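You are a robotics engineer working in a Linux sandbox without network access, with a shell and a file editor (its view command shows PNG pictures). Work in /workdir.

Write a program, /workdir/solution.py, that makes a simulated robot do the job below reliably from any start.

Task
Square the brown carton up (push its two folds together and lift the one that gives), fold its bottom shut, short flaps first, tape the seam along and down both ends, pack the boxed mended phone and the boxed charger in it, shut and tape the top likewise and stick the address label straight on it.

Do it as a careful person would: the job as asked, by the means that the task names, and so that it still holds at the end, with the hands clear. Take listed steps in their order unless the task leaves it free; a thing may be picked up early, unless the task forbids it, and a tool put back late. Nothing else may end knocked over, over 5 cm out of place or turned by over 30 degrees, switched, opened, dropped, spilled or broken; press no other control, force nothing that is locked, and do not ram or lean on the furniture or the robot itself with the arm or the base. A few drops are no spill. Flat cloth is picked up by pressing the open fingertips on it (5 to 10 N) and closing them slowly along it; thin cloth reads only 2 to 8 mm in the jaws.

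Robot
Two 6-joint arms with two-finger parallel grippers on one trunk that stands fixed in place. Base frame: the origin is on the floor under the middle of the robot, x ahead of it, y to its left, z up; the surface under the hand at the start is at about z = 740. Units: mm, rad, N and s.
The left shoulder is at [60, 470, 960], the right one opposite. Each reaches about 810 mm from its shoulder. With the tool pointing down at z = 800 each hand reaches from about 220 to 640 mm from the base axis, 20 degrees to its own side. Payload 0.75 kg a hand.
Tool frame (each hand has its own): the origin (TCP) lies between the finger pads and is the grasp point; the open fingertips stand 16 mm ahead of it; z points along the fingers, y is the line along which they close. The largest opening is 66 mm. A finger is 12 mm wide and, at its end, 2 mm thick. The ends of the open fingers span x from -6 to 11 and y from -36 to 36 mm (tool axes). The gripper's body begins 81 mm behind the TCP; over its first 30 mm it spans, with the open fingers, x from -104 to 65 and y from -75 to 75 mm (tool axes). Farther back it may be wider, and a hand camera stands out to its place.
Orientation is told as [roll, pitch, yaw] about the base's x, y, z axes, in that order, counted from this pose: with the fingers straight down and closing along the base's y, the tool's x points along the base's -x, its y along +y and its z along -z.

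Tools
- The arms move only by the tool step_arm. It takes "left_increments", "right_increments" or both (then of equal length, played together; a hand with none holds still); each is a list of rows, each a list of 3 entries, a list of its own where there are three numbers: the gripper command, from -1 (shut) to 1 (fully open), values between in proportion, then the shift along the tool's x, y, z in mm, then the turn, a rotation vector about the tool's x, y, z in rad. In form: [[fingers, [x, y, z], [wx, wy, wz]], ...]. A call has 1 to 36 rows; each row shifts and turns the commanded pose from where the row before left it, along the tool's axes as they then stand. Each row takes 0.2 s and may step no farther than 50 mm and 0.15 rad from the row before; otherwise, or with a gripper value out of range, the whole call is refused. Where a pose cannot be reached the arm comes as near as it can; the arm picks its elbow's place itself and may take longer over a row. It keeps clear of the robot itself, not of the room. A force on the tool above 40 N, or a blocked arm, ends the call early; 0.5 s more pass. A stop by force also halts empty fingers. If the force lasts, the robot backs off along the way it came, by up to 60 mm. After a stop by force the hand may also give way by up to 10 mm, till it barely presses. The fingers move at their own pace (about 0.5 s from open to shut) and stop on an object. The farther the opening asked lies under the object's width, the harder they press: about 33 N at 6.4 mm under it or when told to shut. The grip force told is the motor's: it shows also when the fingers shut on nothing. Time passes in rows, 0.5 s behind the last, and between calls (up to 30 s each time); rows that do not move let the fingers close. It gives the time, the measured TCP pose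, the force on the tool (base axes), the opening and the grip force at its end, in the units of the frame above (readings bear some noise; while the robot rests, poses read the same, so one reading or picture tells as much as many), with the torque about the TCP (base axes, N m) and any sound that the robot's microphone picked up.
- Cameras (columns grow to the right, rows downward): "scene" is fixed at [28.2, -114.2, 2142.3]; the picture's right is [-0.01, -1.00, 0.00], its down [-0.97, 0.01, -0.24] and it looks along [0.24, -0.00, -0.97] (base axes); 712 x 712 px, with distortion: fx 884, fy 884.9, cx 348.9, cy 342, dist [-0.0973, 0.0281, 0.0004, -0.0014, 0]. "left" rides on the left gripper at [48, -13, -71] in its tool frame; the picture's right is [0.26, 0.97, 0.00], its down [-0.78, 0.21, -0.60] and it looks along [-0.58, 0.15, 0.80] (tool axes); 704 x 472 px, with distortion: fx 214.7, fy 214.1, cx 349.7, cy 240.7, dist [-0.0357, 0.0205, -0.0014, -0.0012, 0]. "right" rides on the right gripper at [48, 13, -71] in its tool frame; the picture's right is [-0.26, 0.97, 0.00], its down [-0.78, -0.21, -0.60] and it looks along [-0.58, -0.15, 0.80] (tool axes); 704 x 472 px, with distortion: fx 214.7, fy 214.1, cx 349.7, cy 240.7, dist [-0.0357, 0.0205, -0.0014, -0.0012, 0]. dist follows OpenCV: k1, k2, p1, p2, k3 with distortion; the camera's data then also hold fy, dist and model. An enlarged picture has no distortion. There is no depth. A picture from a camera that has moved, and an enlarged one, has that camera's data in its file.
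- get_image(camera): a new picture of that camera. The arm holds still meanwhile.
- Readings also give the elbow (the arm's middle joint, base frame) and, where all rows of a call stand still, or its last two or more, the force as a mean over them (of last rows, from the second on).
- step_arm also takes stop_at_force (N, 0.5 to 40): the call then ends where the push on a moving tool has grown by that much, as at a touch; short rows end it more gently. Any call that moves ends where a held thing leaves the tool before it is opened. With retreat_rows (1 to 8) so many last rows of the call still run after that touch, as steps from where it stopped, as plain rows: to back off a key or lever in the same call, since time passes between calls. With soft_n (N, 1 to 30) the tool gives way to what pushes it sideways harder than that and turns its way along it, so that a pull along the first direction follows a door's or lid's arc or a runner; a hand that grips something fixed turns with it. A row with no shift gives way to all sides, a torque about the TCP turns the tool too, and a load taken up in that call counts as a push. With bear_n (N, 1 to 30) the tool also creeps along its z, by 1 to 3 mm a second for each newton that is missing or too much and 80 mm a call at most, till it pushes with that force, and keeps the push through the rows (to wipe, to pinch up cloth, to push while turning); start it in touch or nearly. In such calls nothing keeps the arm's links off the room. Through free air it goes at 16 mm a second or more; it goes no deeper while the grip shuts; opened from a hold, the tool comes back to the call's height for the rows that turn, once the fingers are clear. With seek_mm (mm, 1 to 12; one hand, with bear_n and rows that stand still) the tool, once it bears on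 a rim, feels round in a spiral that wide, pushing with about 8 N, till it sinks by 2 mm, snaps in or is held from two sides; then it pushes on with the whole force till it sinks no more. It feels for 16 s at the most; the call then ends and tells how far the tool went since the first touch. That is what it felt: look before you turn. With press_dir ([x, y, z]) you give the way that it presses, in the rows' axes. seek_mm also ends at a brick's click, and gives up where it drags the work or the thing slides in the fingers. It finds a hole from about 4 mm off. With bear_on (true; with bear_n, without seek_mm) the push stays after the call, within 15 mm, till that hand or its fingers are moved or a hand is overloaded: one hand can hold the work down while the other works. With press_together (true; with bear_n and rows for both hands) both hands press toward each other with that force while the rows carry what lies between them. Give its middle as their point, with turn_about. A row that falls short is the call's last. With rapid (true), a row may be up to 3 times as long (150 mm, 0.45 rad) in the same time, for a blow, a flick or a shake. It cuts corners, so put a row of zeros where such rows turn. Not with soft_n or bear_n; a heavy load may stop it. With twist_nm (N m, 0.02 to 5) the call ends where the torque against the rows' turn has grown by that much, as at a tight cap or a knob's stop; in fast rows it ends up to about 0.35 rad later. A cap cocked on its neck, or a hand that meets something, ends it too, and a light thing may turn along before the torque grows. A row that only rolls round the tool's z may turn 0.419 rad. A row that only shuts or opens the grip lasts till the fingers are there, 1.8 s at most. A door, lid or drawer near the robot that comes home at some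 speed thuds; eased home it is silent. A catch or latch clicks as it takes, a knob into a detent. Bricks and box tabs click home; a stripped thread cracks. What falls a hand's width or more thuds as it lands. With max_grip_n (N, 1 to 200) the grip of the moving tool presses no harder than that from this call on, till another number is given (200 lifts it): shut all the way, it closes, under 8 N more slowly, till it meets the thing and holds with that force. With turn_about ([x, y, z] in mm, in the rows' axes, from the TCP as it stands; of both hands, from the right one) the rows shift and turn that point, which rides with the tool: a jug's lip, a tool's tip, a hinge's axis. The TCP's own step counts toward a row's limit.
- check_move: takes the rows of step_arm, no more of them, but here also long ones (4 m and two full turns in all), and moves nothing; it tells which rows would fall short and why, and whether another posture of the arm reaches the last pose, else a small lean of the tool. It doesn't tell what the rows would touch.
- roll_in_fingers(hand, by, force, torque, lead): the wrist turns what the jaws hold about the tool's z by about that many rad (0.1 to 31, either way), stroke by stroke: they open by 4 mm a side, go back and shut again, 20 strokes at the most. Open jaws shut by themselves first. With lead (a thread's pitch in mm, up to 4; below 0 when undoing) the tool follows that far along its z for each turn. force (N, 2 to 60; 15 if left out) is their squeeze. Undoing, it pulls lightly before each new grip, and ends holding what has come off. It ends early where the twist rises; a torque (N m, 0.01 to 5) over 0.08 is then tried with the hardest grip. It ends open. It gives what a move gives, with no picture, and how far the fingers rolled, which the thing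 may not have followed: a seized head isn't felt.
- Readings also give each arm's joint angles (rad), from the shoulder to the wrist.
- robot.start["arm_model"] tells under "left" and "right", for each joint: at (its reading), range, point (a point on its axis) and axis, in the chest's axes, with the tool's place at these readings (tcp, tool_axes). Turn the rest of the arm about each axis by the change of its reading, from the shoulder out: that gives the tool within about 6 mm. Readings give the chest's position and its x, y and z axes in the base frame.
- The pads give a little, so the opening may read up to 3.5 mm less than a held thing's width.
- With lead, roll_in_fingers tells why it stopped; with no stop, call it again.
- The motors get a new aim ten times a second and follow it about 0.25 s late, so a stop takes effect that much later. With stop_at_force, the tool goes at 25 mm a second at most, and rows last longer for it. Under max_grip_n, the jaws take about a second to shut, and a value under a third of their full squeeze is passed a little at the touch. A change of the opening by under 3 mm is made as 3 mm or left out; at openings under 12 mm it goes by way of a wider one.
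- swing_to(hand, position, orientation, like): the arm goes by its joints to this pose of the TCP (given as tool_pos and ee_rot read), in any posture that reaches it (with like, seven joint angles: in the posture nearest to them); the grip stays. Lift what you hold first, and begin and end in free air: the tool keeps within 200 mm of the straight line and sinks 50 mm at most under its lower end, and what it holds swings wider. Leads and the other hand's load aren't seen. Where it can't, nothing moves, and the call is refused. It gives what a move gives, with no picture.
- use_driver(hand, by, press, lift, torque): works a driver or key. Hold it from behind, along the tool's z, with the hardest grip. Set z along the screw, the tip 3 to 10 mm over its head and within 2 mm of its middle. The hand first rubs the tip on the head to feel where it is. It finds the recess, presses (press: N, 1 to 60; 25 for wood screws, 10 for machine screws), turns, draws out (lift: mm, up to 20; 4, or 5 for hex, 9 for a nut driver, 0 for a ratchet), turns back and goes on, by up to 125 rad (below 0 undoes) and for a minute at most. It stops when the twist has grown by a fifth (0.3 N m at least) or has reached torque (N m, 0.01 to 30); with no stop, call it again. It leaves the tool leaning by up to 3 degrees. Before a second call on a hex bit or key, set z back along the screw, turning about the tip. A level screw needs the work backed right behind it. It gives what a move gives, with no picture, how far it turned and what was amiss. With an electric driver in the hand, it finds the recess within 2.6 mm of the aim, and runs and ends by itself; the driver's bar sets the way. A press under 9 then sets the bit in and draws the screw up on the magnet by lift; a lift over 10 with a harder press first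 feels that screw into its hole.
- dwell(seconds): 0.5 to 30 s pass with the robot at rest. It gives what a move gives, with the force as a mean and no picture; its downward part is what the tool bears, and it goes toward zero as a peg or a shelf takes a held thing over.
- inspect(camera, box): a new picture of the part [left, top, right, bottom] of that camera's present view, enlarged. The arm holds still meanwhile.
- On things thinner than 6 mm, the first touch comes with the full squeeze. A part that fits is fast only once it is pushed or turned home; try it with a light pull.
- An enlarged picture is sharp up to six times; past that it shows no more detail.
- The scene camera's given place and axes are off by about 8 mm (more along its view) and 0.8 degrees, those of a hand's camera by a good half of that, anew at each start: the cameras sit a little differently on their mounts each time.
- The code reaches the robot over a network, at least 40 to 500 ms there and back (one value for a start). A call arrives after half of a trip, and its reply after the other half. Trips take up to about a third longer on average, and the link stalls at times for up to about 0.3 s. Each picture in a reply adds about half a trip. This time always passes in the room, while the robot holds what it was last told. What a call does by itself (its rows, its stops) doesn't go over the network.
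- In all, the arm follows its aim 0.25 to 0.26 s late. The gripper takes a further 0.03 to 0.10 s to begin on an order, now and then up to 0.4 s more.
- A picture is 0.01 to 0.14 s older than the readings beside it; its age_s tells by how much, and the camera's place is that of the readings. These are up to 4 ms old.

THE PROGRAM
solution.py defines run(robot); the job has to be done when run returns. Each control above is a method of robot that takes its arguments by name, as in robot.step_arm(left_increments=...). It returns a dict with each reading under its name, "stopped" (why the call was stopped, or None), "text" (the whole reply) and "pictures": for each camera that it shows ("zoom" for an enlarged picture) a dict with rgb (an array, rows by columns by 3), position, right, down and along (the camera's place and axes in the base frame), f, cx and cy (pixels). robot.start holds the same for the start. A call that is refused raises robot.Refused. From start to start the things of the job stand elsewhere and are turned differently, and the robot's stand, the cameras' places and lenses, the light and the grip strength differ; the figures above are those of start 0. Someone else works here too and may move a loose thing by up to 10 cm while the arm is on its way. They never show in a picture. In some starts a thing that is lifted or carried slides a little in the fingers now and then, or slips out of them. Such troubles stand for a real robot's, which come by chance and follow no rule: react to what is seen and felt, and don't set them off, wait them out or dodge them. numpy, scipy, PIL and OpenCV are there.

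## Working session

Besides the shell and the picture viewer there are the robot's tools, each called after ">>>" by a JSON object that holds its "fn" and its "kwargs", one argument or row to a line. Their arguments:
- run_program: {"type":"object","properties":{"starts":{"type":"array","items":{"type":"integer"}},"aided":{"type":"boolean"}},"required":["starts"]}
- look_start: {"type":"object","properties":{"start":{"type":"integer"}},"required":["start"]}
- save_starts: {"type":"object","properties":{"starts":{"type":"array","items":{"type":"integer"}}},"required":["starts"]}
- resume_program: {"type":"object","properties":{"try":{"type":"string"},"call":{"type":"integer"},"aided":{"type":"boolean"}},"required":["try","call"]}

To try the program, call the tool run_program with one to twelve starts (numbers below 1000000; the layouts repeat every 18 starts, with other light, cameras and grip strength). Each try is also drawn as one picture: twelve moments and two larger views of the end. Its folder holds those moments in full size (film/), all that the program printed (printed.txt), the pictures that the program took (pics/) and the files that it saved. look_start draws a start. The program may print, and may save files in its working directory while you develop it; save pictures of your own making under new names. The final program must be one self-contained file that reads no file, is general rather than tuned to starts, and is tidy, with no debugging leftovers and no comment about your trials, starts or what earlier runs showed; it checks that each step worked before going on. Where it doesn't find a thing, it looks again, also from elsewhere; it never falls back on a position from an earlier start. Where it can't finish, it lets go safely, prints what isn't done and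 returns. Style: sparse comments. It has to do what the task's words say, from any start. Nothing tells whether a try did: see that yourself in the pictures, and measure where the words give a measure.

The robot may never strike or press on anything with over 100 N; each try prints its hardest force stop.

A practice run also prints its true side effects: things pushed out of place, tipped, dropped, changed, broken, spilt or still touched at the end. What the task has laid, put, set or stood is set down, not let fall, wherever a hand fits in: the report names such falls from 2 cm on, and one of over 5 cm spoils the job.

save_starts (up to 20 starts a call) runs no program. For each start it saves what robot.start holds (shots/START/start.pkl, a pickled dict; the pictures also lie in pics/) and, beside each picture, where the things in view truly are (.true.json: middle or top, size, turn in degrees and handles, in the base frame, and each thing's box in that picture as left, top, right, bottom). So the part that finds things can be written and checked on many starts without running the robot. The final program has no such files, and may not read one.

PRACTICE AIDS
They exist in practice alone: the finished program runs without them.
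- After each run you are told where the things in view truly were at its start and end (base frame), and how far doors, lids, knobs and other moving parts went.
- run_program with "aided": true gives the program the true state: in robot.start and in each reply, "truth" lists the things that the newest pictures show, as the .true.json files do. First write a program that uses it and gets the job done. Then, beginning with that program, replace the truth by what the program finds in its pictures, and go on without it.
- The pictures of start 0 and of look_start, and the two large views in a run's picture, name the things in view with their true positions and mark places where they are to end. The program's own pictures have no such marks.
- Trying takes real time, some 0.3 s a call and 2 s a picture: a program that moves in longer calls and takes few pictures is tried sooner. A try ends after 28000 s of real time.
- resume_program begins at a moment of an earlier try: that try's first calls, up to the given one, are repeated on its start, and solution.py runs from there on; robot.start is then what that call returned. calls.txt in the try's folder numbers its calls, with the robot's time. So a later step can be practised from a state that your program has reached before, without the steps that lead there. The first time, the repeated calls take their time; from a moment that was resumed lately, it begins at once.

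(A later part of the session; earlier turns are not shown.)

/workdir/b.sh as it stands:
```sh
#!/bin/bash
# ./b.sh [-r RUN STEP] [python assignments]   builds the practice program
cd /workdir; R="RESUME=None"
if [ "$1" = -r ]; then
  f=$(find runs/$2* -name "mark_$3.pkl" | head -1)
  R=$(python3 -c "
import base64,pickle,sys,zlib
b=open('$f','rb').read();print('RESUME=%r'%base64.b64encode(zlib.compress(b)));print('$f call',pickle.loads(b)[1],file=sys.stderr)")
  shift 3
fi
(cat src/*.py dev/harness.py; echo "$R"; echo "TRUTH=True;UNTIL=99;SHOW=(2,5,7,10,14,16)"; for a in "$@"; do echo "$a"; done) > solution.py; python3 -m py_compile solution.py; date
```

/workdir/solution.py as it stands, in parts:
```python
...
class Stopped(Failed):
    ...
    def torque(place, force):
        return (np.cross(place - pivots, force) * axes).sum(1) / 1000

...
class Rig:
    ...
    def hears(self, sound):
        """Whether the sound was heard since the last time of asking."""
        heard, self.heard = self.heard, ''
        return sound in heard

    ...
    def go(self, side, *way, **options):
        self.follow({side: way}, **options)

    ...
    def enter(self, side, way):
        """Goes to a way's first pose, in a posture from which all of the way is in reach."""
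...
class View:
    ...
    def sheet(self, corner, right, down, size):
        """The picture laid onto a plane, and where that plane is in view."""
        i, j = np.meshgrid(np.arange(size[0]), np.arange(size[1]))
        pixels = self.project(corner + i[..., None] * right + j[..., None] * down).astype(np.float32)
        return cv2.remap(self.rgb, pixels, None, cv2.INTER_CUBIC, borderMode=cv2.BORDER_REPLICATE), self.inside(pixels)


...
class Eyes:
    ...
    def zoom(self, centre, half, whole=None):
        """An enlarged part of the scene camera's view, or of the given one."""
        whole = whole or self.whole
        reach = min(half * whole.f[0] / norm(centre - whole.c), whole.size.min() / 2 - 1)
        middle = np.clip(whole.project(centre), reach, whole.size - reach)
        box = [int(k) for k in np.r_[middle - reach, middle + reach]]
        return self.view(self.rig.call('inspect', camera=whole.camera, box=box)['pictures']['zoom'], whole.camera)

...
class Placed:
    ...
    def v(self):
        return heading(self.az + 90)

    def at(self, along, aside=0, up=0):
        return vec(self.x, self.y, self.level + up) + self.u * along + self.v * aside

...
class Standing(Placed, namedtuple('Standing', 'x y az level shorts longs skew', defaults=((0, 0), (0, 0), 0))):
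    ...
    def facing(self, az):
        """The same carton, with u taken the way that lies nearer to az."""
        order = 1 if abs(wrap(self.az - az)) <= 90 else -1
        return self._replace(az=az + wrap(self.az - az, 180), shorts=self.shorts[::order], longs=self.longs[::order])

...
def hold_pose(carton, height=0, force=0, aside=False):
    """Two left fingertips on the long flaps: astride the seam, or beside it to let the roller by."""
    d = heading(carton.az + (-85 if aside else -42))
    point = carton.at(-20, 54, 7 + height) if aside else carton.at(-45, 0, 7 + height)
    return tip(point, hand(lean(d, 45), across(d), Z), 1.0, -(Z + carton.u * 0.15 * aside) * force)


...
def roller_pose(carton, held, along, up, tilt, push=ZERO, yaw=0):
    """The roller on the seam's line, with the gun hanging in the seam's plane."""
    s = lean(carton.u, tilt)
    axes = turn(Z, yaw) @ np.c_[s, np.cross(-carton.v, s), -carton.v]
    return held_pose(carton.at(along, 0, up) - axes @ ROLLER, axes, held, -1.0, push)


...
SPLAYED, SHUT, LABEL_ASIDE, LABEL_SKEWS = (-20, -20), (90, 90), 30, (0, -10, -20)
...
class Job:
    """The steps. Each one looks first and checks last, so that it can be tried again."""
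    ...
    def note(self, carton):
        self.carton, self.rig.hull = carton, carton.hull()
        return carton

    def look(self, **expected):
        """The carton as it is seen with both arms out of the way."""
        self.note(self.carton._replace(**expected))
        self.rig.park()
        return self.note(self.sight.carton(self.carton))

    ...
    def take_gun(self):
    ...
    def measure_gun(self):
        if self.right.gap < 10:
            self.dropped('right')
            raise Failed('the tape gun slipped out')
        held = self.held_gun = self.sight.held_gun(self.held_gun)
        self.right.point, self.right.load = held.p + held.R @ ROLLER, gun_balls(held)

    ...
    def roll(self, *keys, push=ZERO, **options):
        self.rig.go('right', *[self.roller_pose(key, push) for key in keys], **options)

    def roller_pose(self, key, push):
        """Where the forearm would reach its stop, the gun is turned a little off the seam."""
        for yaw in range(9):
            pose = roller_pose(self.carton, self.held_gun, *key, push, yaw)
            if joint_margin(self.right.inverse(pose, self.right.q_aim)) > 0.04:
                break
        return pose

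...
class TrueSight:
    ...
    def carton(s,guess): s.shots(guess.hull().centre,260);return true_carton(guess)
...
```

```bash
cd /workdir
cat > dev/x2.py <<'E'
def _steps(self):
    return [('x',lambda:experiment(self))]*8
Job.steps=_steps;Job.attempt=lambda s,f:f()
def experiment(job):
    rig=job.rig;c=carton=job.note(job.look().facing(0));a=job.right;ims=[]
    job.take_gun()
    rig.enter('left',[hold_pose(carton,58),hold_pose(carton)]);rig.go('left',hold_pose(carton,40),hold_pose(carton,0,17),step=8);job.note(carton._replace(longs=SHUT))
    rig.enter('right',[roller_pose(c,job.held_gun,*k) for k in ((-150,30,60),(-135,-40,66))]);job.measure_gun()
    def shot():
        job.roll((-150,40,45),(-150,130,45),step=15);v=job.sight.eyes.zoom(c.at(-114,0,-40),90)
        ims.append(v.sheet(c.at(-114,60,20),-c.v*.5,-Z*.5,(240,260))[0]);job.roll((-150,30,60),step=15)
    for d in (10,22,34,46):
        job.roll((-140,-d,70),(-133,-d,70),step=10);rig.hears('');o=f'd{d}:'
        for al in range(-131,-112,2):
            job.roll((al,-d,70),push=c.u*min(5,(al+132)/2));h=rig.heard
            o+=f' {(a.p+a.R@a.point-c.at(0))@c.u:.0f}/{a.torque[1]:.2f}'+'S'*('snap' in h)+'r'*rig.hears('rip')
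            if 'rip' in h or a.gap>22.5: break
        job.roll((-140,-d,70));shot();print(o,rig.heard.split())
    cv2.imwrite('x.png',np.hstack(ims)[...,::-1])
E
./b.sh -r 065_start8 7 'UNTIL=8' 'SHOW=()'; cat dev/x2.py >> solution.py
```

```text
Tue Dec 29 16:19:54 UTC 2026runs/065_start8/mark_7.pkl call 219
```

```bash
cd /workdir && ls && wc -l src/* dev/* && cat dev/x2.py
```

```text
__pycache__
b.sh
dev
mont.py
pics
runs
shots
solution.py
src
start0
   481 src/a_base.py
   165 src/b_cal.py
   265 src/c_things.py
   188 src/d_plan.py
   149 src/e_fit.py
    27 src/f_sight.py
   501 src/g_job.py
    71 dev/cal.py
    57 dev/design.py
    30 dev/e1.py
    18 dev/e10.py
     9 dev/e11.py
    32 dev/e12.py
    61 dev/e13.py
    13 dev/e14.py
    24 dev/e15.py
    28 dev/e16.py
    42 dev/e17.py
    45 dev/e18.py
    15 dev/e19.py
    34 dev/e2.py
    22 dev/e3.py
    37 dev/e4.py
    12 dev/e5.py
    16 dev/e6.py
    25 dev/e7.py
    21 dev/e8.py
    30 dev/e9.py
    69 dev/fake.py
    56 dev/fake2.py
    30 dev/fit1.py
    25 dev/fit2.py
    29 dev/fit3.py
    28 dev/fit4.py
    21 dev/fit5.py
    21 dev/geo.py
    27 dev/geo2.py
    24 dev/h.py
   165 dev/harness.py
     5 dev/known.py
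    25 dev/lay.py
    30 dev/layouts.py
    38 dev/lib0.py
   175 dev/lib1.py
    11 dev/load.py
     8 dev/off.py
    69 dev/plan.py
    24 dev/rec.py
    59 dev/s1.py
    24 dev/s2.py
    49 dev/s3.py
    42 dev/s4.py
    40 dev/s5.py
    27 dev/s6.py
    36 dev/s7.py
    43 dev/s8.py
     6 dev/sub.py
    19 dev/survey.py
    14 dev/t_cal.py
    54 dev/t_cal2.py
    16 dev/tapelog.py
    23 dev/x1.py
    19 dev/x2.py
  3769 total
def _steps(self):
    return [('x',lambda:experiment(self))]*8
Job.steps=_steps;Job.attempt=lambda s,f:f()
def experiment(job):
    rig=job.rig;c=carton=job.note(job.look().facing(0));a=job.right;ims=[]
    job.take_gun()
    rig.enter('left',[hold_pose(carton,58),hold_pose(carton)]);rig.go('left',hold_pose(carton,40),hold_pose(carton,0,17),step=8);job.note(carton._replace(longs=SHUT))
    rig.enter('right',[roller_pose(c,job.held_gun,*k) for k in ((-150,30,60),(-135,-40,66))]);job.measure_gun()
    def shot():
        job.roll((-150,40,45),(-150,130,45),step=15);v=job.sight.eyes.zoom(c.at(-114,0,-40),90)
        ims.append(v.sheet(c.at(-114,60,20),-c.v*.5,-Z*.5,(240,260))[0]);job.roll((-150,30,60),step=15)
    for d in (10,22,34,46):
        job.roll((-140,-d,70),(-133,-d,70),step=10);rig.hears('');o=f'd{d}:'
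        for al in range(-131,-112,2):
            job.roll((al,-d,70),push=c.u*min(5,(al+132)/2));h=rig.heard
            o+=f' {(a.p+a.R@a.point-c.at(0))@c.u:.0f}/{a.torque[1]:.2f}'+'S'*('snap' in h)+'r'*rig.hears('rip')
            if 'rip' in h or a.gap>22.5: break
        job.roll((-140,-d,70));shot();print(o,rig.heard.split())
    cv2.imwrite('x.png',np.hstack(ims)[...,::-1])
```

>>> {"fn": "resume_program", "kwargs": {
  "try": "065_start8",
  "call": 219,
  "aided": true
}}

```text
start 8: the program ran to its end; ended at 514 s after 29 calls; force stops 0; side effects: ship carton back bottom is still touched; ship carton front bottom is still touched; ship gun is still touched; picture: runs/067_start8/film.png
truly, at the start (base frame, mm): brown carton middle [353.0, -244.0, 742.0], turned -78.0 degrees; boxed mended phone middle [374.0, 82.0, 765.0], turned -164.0 degrees; brown carton inside top [310.0, -253.0, 818.0], turned -78.0 degrees; boxed charger middle [289.0, -34.0, 755.0], turned -26.0 degrees; address label middle [536.0, 42.0, 815.0], turned -95.0 degrees; brown carton back wall middle [384.0, -390.0, 751.0], turned to 178.0 degrees (shut 90.0, open 0.0); brown carton back top flap middle [471.0, -372.0, 751.0], turned to 0.0 degrees (shut 90.0, open 0.0); brown carton back bottom flap middle [297.0, -409.0, 751.0], turned to 0.0 degrees (shut 90.0, open 0.0); red tape gun middle [394.0, -571.0, 769.0], turned 10.0 degrees; brown carton front top flap middle [440.0, -225.0, 742.0], turned to 0.0 degrees (shut 90.0, open 0.0); brown carton left wall middle [346.0, -209.0, 748.0], turned to 2.0 degrees (shut 90.0, open 0.0); brown carton left top flap middle [429.0, -192.0, 748.0], turned to 0.0 degrees (shut 90.0, open 0.0); brown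 carton front bottom flap middle [266.0, -262.0, 742.0], turned to 0.0 degrees (shut 90.0, open 0.0); brown carton left bottom flap middle [263.0, -227.0, 748.0], turned to 0.0 degrees (shut 90.0, open 0.0); label feeder middle [562.0, 40.0, 777.0], turned -95.0 degrees; leaflet middle [746.0, -313.0, 873.0], turned -98.0 degrees
truly, at the end (base frame, mm): brown carton middle [388.0, -218.0, 866.0], turned 2.0 degrees; boxed mended phone middle [466.0, 167.0, 765.0], turned -180.0 degrees; boxed charger middle [286.0, 168.0, 755.0], turned -29.0 degrees; address label middle [536.0, 42.0, 815.0], turned -95.0 degrees; brown carton left bottom flap middle [314.0, -145.0, 911.0], turned to 93.7 degrees (shut 90.0, open 0.0); red tape gun middle [69.0, -191.0, 1144.0], turned 2.0 degrees; brown carton back bottom flap middle [389.0, -102.0, 917.0], turned to 90.4 degrees (shut 90.0, open 0.0); brown carton front bottom flap middle [387.0, -180.0, 917.0], turned to 90.4 degrees (shut 90.0, open 0.0); brown carton left wall middle [276.0, -145.0, 866.0], turned to 87.9 degrees (shut 90.0, open 0.0); brown carton back wall middle [388.0, -64.0, 866.0], turned to 92.1 degrees (shut 90.0, open 0.0); brown carton right bottom flap middle [462.0, -137.0, 911.0], turned to 93.0 degrees (shut 90.0, open 0.0); brown carton left top flap middle [276.0, -145.0, 781.0], turned to -0.0 degrees (shut 90.0, open 0.0); brown carton right wall middle [500.0, -137.0, 866.0], turned to 87.9 degrees (shut 90.0, open 0.0); brown carton back top flap middle [388.0, -68.0, 778.0], turned to 5.1 degrees (shut 90.0, open 0.0); brown carton front top flap middle [388.0, -218.0, 778.0], turned to -0.1 degrees (shut 90.0, open 0.0); label feeder middle [562.0, 40.0, 777.0], turned -95.0 degrees
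truly, parts that move: brown carton back wall turns from 90 (shut) to 0 (open) degrees: 178 at the start, 45.5 to 178 on the way, 92.1 at the end; brown carton back top flap turns from 90 (shut) to 0 (open) degrees: 0 at the start, -0.4 to 5.1 on the way, 5.1 at the end; brown carton back bottom flap turns from 90 (shut) to 0 (open) degrees: 0 at the start, 0 to 90.4 on the way, 90.4 at the end; brown carton front top flap turns from 90 (shut) to 0 (open) degrees: 0 at the start, -1.3 to 2.8 on the way, -0.1 at the end; brown carton left wall turns from 90 (shut) to 0 (open) degrees: 2 at the start, 2 to 134.5 on the way, 87.9 at the end; brown carton left top flap turns from 90 (shut) to 0 (open) degrees: 0 at the start, 0 to 0 on the way, -0 at the end; brown carton front bottom flap turns from 90 (shut) to 0 (open) degrees: 0 at the start, -1 to 90.4 on the way, 90.4 at the end; brown carton left bottom flap turns from 90 (shut) to 0 (open) degrees: 0 at the start, 0 to 154.2 on the way, 93.7 at the end
  @248 step 7 NOT DONE from 7 x
calls 248 cpu 1
```

```bash
cd /workdir && cat runs/067_start8/printed.txt; ls runs/067_start8; cat src/a_base.py
```

```text
  @248 step 7 NOT DONE from 7 x
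calls 248 cpu 1
calls.txt
film
film.png
log.txt
mark_7.pkl
pics
printed.txt
record.pkl
solution.py
"""Erect, tape, pack and label the brown carton. Units: mm, N, degrees (joints: rad)."""
from collections import namedtuple
from contextlib import suppress
from itertools import product

import cv2
import numpy as np
from scipy.spatial.transform import Rotation


class Failed(Exception):
    """A step did not work."""


class Stopped(Failed):
    """The robot ended a move early."""


# ---------------------------------------------------------------- geometry

X, Y, Z = np.eye(3)
ZERO = np.zeros(3)
TABLE = 740.0
TIP = 16.0

Pose = namedtuple('Pose', 'p R grip push', defaults=(None, ZERO))
Box = namedtuple('Box', 'centre R half')


def vec(*a):
    return np.array(a, float)


def norm(v):
    return np.linalg.norm(v, axis=-1)


def unit(v):
    return v / norm(v)[..., None]


def cos_sin(deg):
    return np.cos(np.radians(deg)), np.sin(np.radians(deg))


def heading(deg):
    return vec(*cos_sin(deg), 0)


def azimuth(v):
    return np.degrees(np.arctan2(v[1], v[0]))


def wrap(a, period=360):
    return (a + period / 2) % period - period / 2


def across(v):
    return vec(-v[1], v[0], 0)


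def from_rotvec(w):
    return cv2.Rodrigues(np.array(w, float))[0]


def rotvec(R):
    return Rotation.from_matrix(R).as_rotvec()


def turn(axis, deg):
    return from_rotvec(axis * np.radians(deg))


def lean(towards, deg):
    c, s = cos_sin(deg)
    return towards * s - Z * c


def hand(along, closing, mount):
    """Tool axes from the fingers' direction, their closing line and the side of the mount."""
    z = unit(along)
    y = unit(closing - z * (closing @ z))
    x = vec(y[1] * z[2] - y[2] * z[1], y[2] * z[0] - y[0] * z[2], y[0] * z[1] - y[1] * z[0])
    sign = 1 if x @ mount < 0 else -1
    return np.array([x * sign, y * sign, z]).T


def tip(point, R, grip=None, push=ZERO):
    return Pose(point - R[:, 2] * TIP, R, grip, push)


def moved(pose, shift):
    return Pose(pose.p + shift, pose.R, pose.grip)


def flat_box(x, y, az, length, width, top):
    return Box(vec(x, y, (TABLE + top) / 2), turn(Z, az), vec(length, width, top - TABLE) / 2)


def gaps_to(boxes, balls):
    """Least distance of balls (..., n, 4) to each box."""
    out = []
    for box in boxes:
        d = np.abs((balls[..., :3] - box.centre) @ box.R) - box.half
        out.append((norm(np.maximum(d, 0)) + np.minimum(d.max(-1), 0) - balls[..., 3]).min(-1))
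    return np.stack(out, -1)


# -------------------------------------------------------------- kinematics

SIDES = ('left', 'right')
SHOULDER = {'left': vec(60, 470, 960), 'right': vec(60, -470, 960)}
JOINTS = [0, 1, 3, 4, 5, 6]
JOINT_SIGN = {'left': vec(-1, 1, 1, -1, 1, -1), 'right': np.ones(6)}
LOW = vec(-3.054, -1.815, 0.36, -3.054, -1.832, -3.054)
HIGH = vec(3.054, 1.221, 3.106, 3.054, 2.199, 3.054)
UPPER_ARM, FOREARM, HAND = vec(59.55, 0, 300), 300.0, 199.8
DOWN = np.diag([-1.0, 1, -1])


def spin(axis, angle):
    i, j = (axis + 1) % 3, (axis + 2) % 3
    R = np.zeros(np.shape(angle) + (3, 3))
    R[..., axis, axis] = 1
    R[..., i, i] = R[..., j, j] = np.cos(angle)
    R[..., j, i] = np.sin(angle)
    R[..., i, j] = -R[..., j, i]
    return R


def chain(side, q):
    """Tool place and axes, elbow, wrist and joint axes."""
    frames = [spin(2, q[..., 0])]
    for k, axis in enumerate((1, 1, 2, 1, 2), 1):
        frames.append(frames[-1] @ spin(axis, q[..., k]))
    elbow = SHOULDER[side] + frames[1] @ UPPER_ARM
    wrist = elbow + frames[2][..., 2] * FOREARM
    axes = [R[..., k] for R, k in zip(frames, (2, 1, 1, 2, 1, 2))]
    return wrist + axes[5] * HAND, frames[5], elbow, wrist, axes


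def forward(side, q):
    return chain(side, q)[:2]


def inverse(side, p, R):
    """Joint angles for both wrist postures; out of reach, the elbow is stretched."""
    w = p - R[..., 2] * HAND - SHOULDER[side]
    upper, offset = norm(UPPER_ARM), np.arctan2(UPPER_ARM[0], UPPER_ARM[2])
    bend = np.arccos(np.clip((norm(w) ** 2 - upper ** 2 - FOREARM ** 2) / (2 * upper * FOREARM), -1, 1))
    q0 = np.arctan2(w[..., 1], w[..., 0])
    q1 = (np.arctan2(norm(w[..., :2]), w[..., 2]) - offset
          - np.arctan2(FOREARM * np.sin(bend), upper + FOREARM * np.cos(bend)))
    M = np.swapaxes(spin(2, q0) @ spin(1, q1 + bend + offset), -1, -2) @ R
    q = np.stack([q0, q1, bend + offset, np.arctan2(M[..., 1, 2], M[..., 0, 2]),
                  np.arccos(np.clip(M[..., 2, 2], -1, 1)), np.arctan2(M[..., 2, 1], -M[..., 2, 0])], -1)
    return np.array([q, wrap(q * vec(1, 1, 1, 1, -1, 1) + vec(0, 0, 0, 1, 0, 1) * np.pi, 2 * np.pi)])


def nearest(postures, near):
    postures = near + wrap(postures - near, 2 * np.pi)
    return postures[np.abs(postures - near).sum(1).argmin()]


def joint_margin(q):
    return np.minimum(np.minimum(q - LOW, HIGH - q).min(-1), np.abs(q[..., 4]) + 0.1)


def joint_torques(side, q, weight=0.0, push=ZERO, point=ZERO):
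    """Torques from the links' own weight, and from a load and a push at a point of the tool."""
    p, R, elbow, wrist, axes = chain(side, q)
    axes = np.array(axes)
    pivots = np.array([SHOULDER[side]] * 2 + [elbow] + [wrist] * 3)

    def torque(place, force):
        return (np.cross(place - pivots, force) * axes).sum(1) / 1000

    links = ((7.85, (SHOULDER[side] + elbow) / 2, 2), (8.83, (elbow + wrist) / 2, 3), (8.83, wrist + R[:, 2] * 90, 6))
    own = sum(torque(place, -Z * n) * (np.arange(6) < carriers) for n, place, carriers in links)
    return own, torque(p + R @ point * 0.38, -Z * weight) + torque(p + R @ point, -push)


def sag(side, q, *load):
    """Where the soft joints come to rest off their aim, after falling and after rising."""
    own, extra = joint_torques(side, q, *load)
    return (vec(36, 154, 50, 60, 70, 50) + own * vec(0, 35, 28, 120, 65, 0) + extra * vec(40, 75, 50, 90, 100, 100)) / 1e4, \
        (-vec(34, 85, 133, 40, 50, 50) + own * vec(0, 15, 30, 110, 60, 0) + extra * vec(40, 20, 30, 120, 100, 100)) / 1e4


def hand_balls(gap):
    fingers = [(0, s * (gap / 2 + y), z, r) for s in (-1, 1)
               for y, z, r in ((1, 10, 7), (5, -5, 12), (9, -25, 19), (13, -50, 27))]
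    rail = [(0, y, -88, 24) for y in (-58, -30, 0, 30, 58)]
    rest = [(42, 0, -84, 30), (-87, 0, -116, 38), (-45, 0, -120, 32)] + [(0, 0, z, 42) for z in (-125, -160, -200)]
    return np.array(fingers + rail + rest, float)


class Arm:
    """One arm: its calibration, its readings and what it was last told."""

    def __init__(self, side):
        self.side = side
        self.offsets, self.shift = np.zeros(6), ZERO
        self.rising = np.full(6, 0.5)
        self.empty()

    def empty(self):
        self.weight, self.point, self.load = 0.0, Z * TIP, None

    def read(self, reply):
        def value(name):
            return np.array(reply[f'{self.side}_{name}'], float)

        self.told = value('tool_pos'), Rotation.from_euler('xyz', value('ee_rot')).as_matrix() @ DOWN
        self.q = nearest(inverse(self.side, *self.told), value('joint angles')[JOINTS] * JOINT_SIGN[self.side])
        self.p, self.R = self.forward(self.q)
        self.force, self.torque, self.gap = value('contact_force'), value('ft_torque'), float(value('finger_gap'))

    def forward(self, q):
        p, R = forward(self.side, q + self.offsets)
        return p + self.shift, R

    def inverse(self, pose, near):
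        return nearest(inverse(self.side, pose.p - self.shift, pose.R) - self.offsets, near)

    def along(self, way):
        """Joint angles along a way, for both wrist postures."""
        q = inverse(self.side, np.array([w.p for w in way]) - self.shift, np.array([w.R for w in way]))
        return np.unwrap(q - self.offsets, axis=1)

    def balls(self, q, grip=None, load=None):
        p, R, elbow, wrist, _ = chain(self.side, q + self.offsets)
        own = hand_balls(33 * ((self.aim.grip if grip is None else grip) + 1))
        if load is not None:
            own = np.vstack([hand_balls(45), load])
        t = np.linspace(0, 0.86, 7)[:, None]
        elbow, wrist = elbow[..., None, :], wrist[..., None, :]
        centres = np.concatenate([own[:, :3] @ np.swapaxes(R, -1, -2) + p[..., None, :], elbow + (wrist - elbow) * t,
                                  elbow + (SHOULDER[self.side] - elbow) * t[1:5]], -2) + self.shift
        radii = np.r_[own[:, 3], [38] * 7, [45] * 4]
        return np.concatenate([centres, np.broadcast_to(radii[:, None], centres.shape[:-1] + (1,))], -1)

    def lag(self):
        """How far the working point is from where it was sent."""
        return self.p + self.R @ self.point - self.aim.p - self.aim.R @ self.point


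# ------------------------------------------------------------------ motion

PARK = {'left': vec(0.55, -0.8, 2.0, 0, 1.5, 0), 'right': vec(-0.55, -0.8, 2.0, 0, 1.5, 0)}
LEVER = vec(550, 500, 400, 150, 220, 110)
PLATFORM = Box(vec(-200, 0, 783), np.eye(3), vec(377, 700, 50))
TABLE_TOP = Box(vec(500, 0, TABLE - 100), np.eye(3), vec(900, 1500, 100))


class Rig:
    """Moves the arms, making up for the give in their joints and keeping them off known things."""

    def __init__(self, robot):
        self.robot = robot
        self.arm = {side: Arm(side) for side in SIDES}
        self.boxes, self.hull = {'platform': PLATFORM}, TABLE_TOP
        self.heard = ''
        self.read(robot.start)
        for arm in self.arm.values():
            arm.command, arm.aim, arm.q_aim = arm.told, Pose(arm.p, arm.R, 1.0), arm.q

    def read(self, reply):
        if 'left_tool_pos' in reply:
            for arm in self.arm.values():
                arm.read(reply)
        self.heard += f" {reply.get('heard') or ''}"
        return reply

    def call(self, name, **arguments):
        try:
            return self.read(getattr(self.robot, name)(**arguments))
        except self.robot.Refused as refusal:
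            raise Failed(f'{name} was refused: {refusal}')

    def hears(self, sound):
        """Whether the sound was heard since the last time of asking."""
        heard, self.heard = self.heard, ''
        return sound in heard

    def dwell(self, seconds):
        self.call('dwell', seconds=seconds)

    def fingers(self, side, grip, force=200):
        arm = self.arm[side]
        arm.aim = arm.aim._replace(grip=grip)
        self.call('step_arm', max_grip_n=force, **{side + '_increments': [[grip, [0, 0, 0], [0, 0, 0]]]})
        return arm.gap

    def swing(self, side, q):
        arm = self.arm[side]
        p, R = forward(side, q)
        like = np.zeros(7)
        like[JOINTS] = q * JOINT_SIGN[side]
        reply = self.call('swing_to', hand=side, position=p.tolist(), like=like.tolist(),
                          orientation=Rotation.from_matrix(R @ DOWN).as_euler('xyz').tolist())
        arm.rising = np.clip(0.5 + (q - arm.q_aim) / 0.002, 0, 1)
        arm.command, arm.aim, arm.q_aim = (p, R), Pose(*arm.forward(q), arm.aim.grip), q
        self.check(reply, [side])

    def check(self, reply, sides):
        if reply['stopped']:
            for side in sides:
                arm = self.arm[side]
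                arm.command, arm.aim, arm.q_aim = None, Pose(arm.p, arm.R, arm.aim.grip), arm.q
            raise Stopped(reply['stopped'])

    def rows(self, side, path):
        """For each pose of a path: the row to send, and the arm's state after it."""
        arm = self.arm[side]
        q, rising, (p, R) = arm.q_aim, arm.rising, arm.command
        out = []
        for pose in path:
            before, q = q, arm.inverse(pose, q)
            if (q < LOW - vec(0, 0, 0.1, 0, 0, 0)).any() or (q > HIGH).any() or np.abs(q - before).max() > 0.4:
                raise Failed(f'the {side} arm cannot reach {pose.p.round()}')
            rising = np.clip(rising + (q - before) / 0.002, 0, 1)
            after_fall, after_rise = sag(side, q, arm.weight, pose.push, arm.point)
            p_next, R_next = forward(side, q - after_fall - (after_rise - after_fall) * rising)
            shift, twist = R.T @ (p_next - p), rotvec(R.T @ R_next)
            shift, twist = shift * 49.9 / max(49.9, norm(shift)), twist * 0.1499 / max(0.1499, norm(twist))
            p, R = p + R @ shift, R @ from_rotvec(twist)
            out.append(([float(pose.grip), shift.tolist(), twist.tolist()], ((p, R), pose, q, rising)))
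        return out

    def play(self, paths, **options):
        for side in paths:
            if self.arm[side].command is None:
                self.swing(side, self.arm[side].q)
        rows = {side: self.rows(side, path) for side, path in paths.items()}
        size = 4 if any(self.arm[side].weight > 3 for side in paths) else 36
        for i in range(0, min(map(len, rows.values())), size):
            parts = {side: rows[side][i:i + size] for side in rows}
            reply = self.call('step_arm', **{side + '_increments': [row for row, _ in part]
                                             for side, part in parts.items()}, **options)
            self.check(reply, paths)
            for side, part in parts.items():
                arm = self.arm[side]
                arm.command, arm.aim, arm.q_aim, arm.rising = part[-1][1]

    def follow(self, ways, step=30, twist=0.11, **options):
        """Straight moves through each hand's poses; the hands keep in time with each other."""
        paths = {side: [self.arm[side].aim] for side in ways}
        joints = {side: self.arm[side].q_aim for side in ways}
        for goals in zip(*ways.values()):
            legs = {side: (paths[side][-1], goal) for side, goal in zip(ways, goals)}
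            count = max(max(norm(b.p - a.p) / step, norm(rotvec(a.R.T @ b.R)) / twist, norm(b.push - a.push) / 4, 1)
                        for a, b in legs.values())
            for _ in range(4):
                parts = {side: between(a, b, int(np.ceil(count))) for side, (a, b) in legs.items()}
                angles = {side: [joints[side]] for side in ways}
                for side, part in parts.items():
                    for pose in part:
                        angles[side].append(self.arm[side].inverse(pose, angles[side][-1]))
                jump = max(np.abs(np.diff(q, axis=0)).max() for q in angles.values())
                if jump < 0.2:
                    break
                count = np.ceil(count) * min(jump / 0.17, 2)
            for side in ways:
                paths[side] += parts[side]
                joints[side] = angles[side][-1]
        self.play({side: path[1:] for side, path in paths.items()}, **options)

    def go(self, side, *way, **options):
        self.follow({side: way}, **options)

    def both(self, *pairs, **options):
        self.follow(dict(zip(SIDES, zip(*pairs))), **options)

    def glide(self, goals):
        """Moves in a straight line of the joint angles."""
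        for count in range(2, 200):
            t = np.linspace(0, 1, count + 1)[:, None]
            lines = {side: self.arm[side].q_aim * (1 - t) + q * t for side, q in goals.items()}
            poses = {side: self.arm[side].forward(q) for side, q in lines.items()}
            if (all(np.abs(q[1] - q[0]).max() < 0.14 for q in lines.values()) and
                    all(norm(np.diff(p, axis=0)).max() < 38 and norm(rotvec(R[1:] @ R[:-1].transpose(0, 2, 1))).max() < 0.12
                        for p, R in poses.values())):
                break
        self.play({side: [Pose(p, R, self.arm[side].aim.grip) for p, R in zip(*poses[side])][1:] for side in goals})

    def clearance(self, side):
        arm, other = self.arm[side], self.arm[SIDES[side == 'left']]
        obstacle = other.balls(other.q_aim, load=other.load)
        boxes = [TABLE_TOP, self.hull, *self.boxes.values()]

        def gaps(q):
            balls = arm.balls(q, load=arm.load)
            apart = norm(balls[..., None, :3] - obstacle[:, :3]) - balls[..., None, 3] - obstacle[:, 3]
            return np.concatenate([gaps_to(boxes, balls), apart.min((-1, -2))[..., None]], -1)
        return gaps

    def route(self, side, goal, margin):
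        """Joint angles to pass on a free way to the goal, if there is one."""
        arm, gaps = self.arm[side], self.clearance(side)
        start = arm.q_aim
        ends = [(q, gaps(q) - 3) for q in (start, goal)]

        def free(a, b):
            q = np.linspace(a, b, int(norm((b - a) * LEVER) / 14) + 2)
            need = np.min([gap + margin / 200 * norm((q - end) * LEVER)[:, None] for end, gap in ends], 0)
            need = np.minimum(need, margin)
            return all((gaps(q[k::4]) >= need[k::4]).all() for k in range(min(4, len(q))))

        def shortened(way):
            k = next(k for k in range(len(way) - 1, 0, -1) if k == 1 or free(way[0], way[k]))
            return [way[k]] + (shortened(way[k:]) if k < len(way) - 1 else [])

        for rise in (0, 40, 90, 140):
            poses = between(*[Pose(*arm.forward(q)) for q in (start, goal)], 4)
            way = [arm.inverse(moved(pose, Z * rise), start + (goal - start) * t)
                   for pose, t in zip([Pose(*arm.forward(start))] + poses, np.linspace(0, 1, 5))]
            way = [start] + way * (rise > 0) + [goal]
            if (not rise or joint_margin(np.array(way[1:-1])).min() > 0.05) and all(map(free, way, way[1:])):
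                return shortened(way)
        random = np.random.default_rng(0)
        trees, found = ([[start]], [[goal]]), []
        for i in range(900):
            k = i % 2
            branch = trees[k][random.integers(len(trees[k]))]
            if random.random() < 0.5:
                p, R = arm.forward(branch[-1])
                p = p + random.normal(0, 50, 3) + Z * random.uniform(0, 130) - R[:, 2] * random.uniform(0, 90)
                q = arm.inverse(Pose(p, R), branch[-1])
            else:
                q = branch[-1] + ((goal, start)[k] - branch[-1]) * random.random() + random.normal(0, 130, 6) / LEVER
            if joint_margin(q) < 0.05 or abs(q[4]) < 0.3 or not free(branch[-1], q):
                continue
            trees[k].append(branch + [q])
            other = min(trees[1 - k], key=lambda b: norm((b[-1] - q) * LEVER))
            if free(q, other[-1]):
                found.append((branch + [q] + other[::-1])[::1 - 2 * k])
            if len(found) > 2 or found and i > 200:
                break
        return found and shortened(min(found, key=lambda w: norm(np.diff(w, axis=0) * LEVER).sum()))

    def travel(self, side, goal):
        arm = self.arm[side]
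        if arm.command is not None and np.abs(goal - arm.q_aim).max() < 1e-3:
            return
        way = self.route(side, goal, 30) or self.route(side, goal, 15) or self.route(side, goal, 4)
        if not way:
            raise Failed(f'no free way for the {side} arm')
        for q in way:
            a = arm.q_aim
            if a[4] * q[4] < 0:  # rows cannot take the wrist through its stretched pose
                before, after = np.clip(sorted((vec(-0.25, 0.25) - a[4]) / (q[4] - a[4])), 0, 1)
                if before > 0:
                    self.glide({side: a + (q - a) * before})
                self.swing(side, a + (q - a) * after)
            self.glide({side: q})
        self.swing(side, goal)

    def enter(self, side, way):
        """Goes to a way's first pose, in a posture from which all of the way is in reach."""
        arm = self.arm[side]
        q = max(arm.along(way), key=lambda q: min(joint_margin(q).min(), 0.25) - 0.01 * np.abs(q[0] - arm.q_aim).sum())
        if joint_margin(q).min() < -0.05:
            raise Failed(f'the {side} arm cannot reach')
        if way[0].grip is not None and way[0].grip != arm.aim.grip and arm.load is None:
            self.fingers(side, way[0].grip)
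        self.travel(side, q[0])

    def enter_both(self, pairs):
        for side, way in zip(SIDES, zip(*pairs)):
            self.enter(side, way)

    def park(self, *sides):
        for side in sides or SIDES:
            self.travel(side, PARK[side])


def between(a, b, count):
    twist = rotvec(a.R.T @ b.R)
    return [Pose(a.p + (b.p - a.p) * t, a.R @ from_rotvec(twist * t), a.grip if b.grip is None else b.grip,
                 a.push + (b.push - a.push) * t) for t in np.arange(1, count + 1) / count]
```

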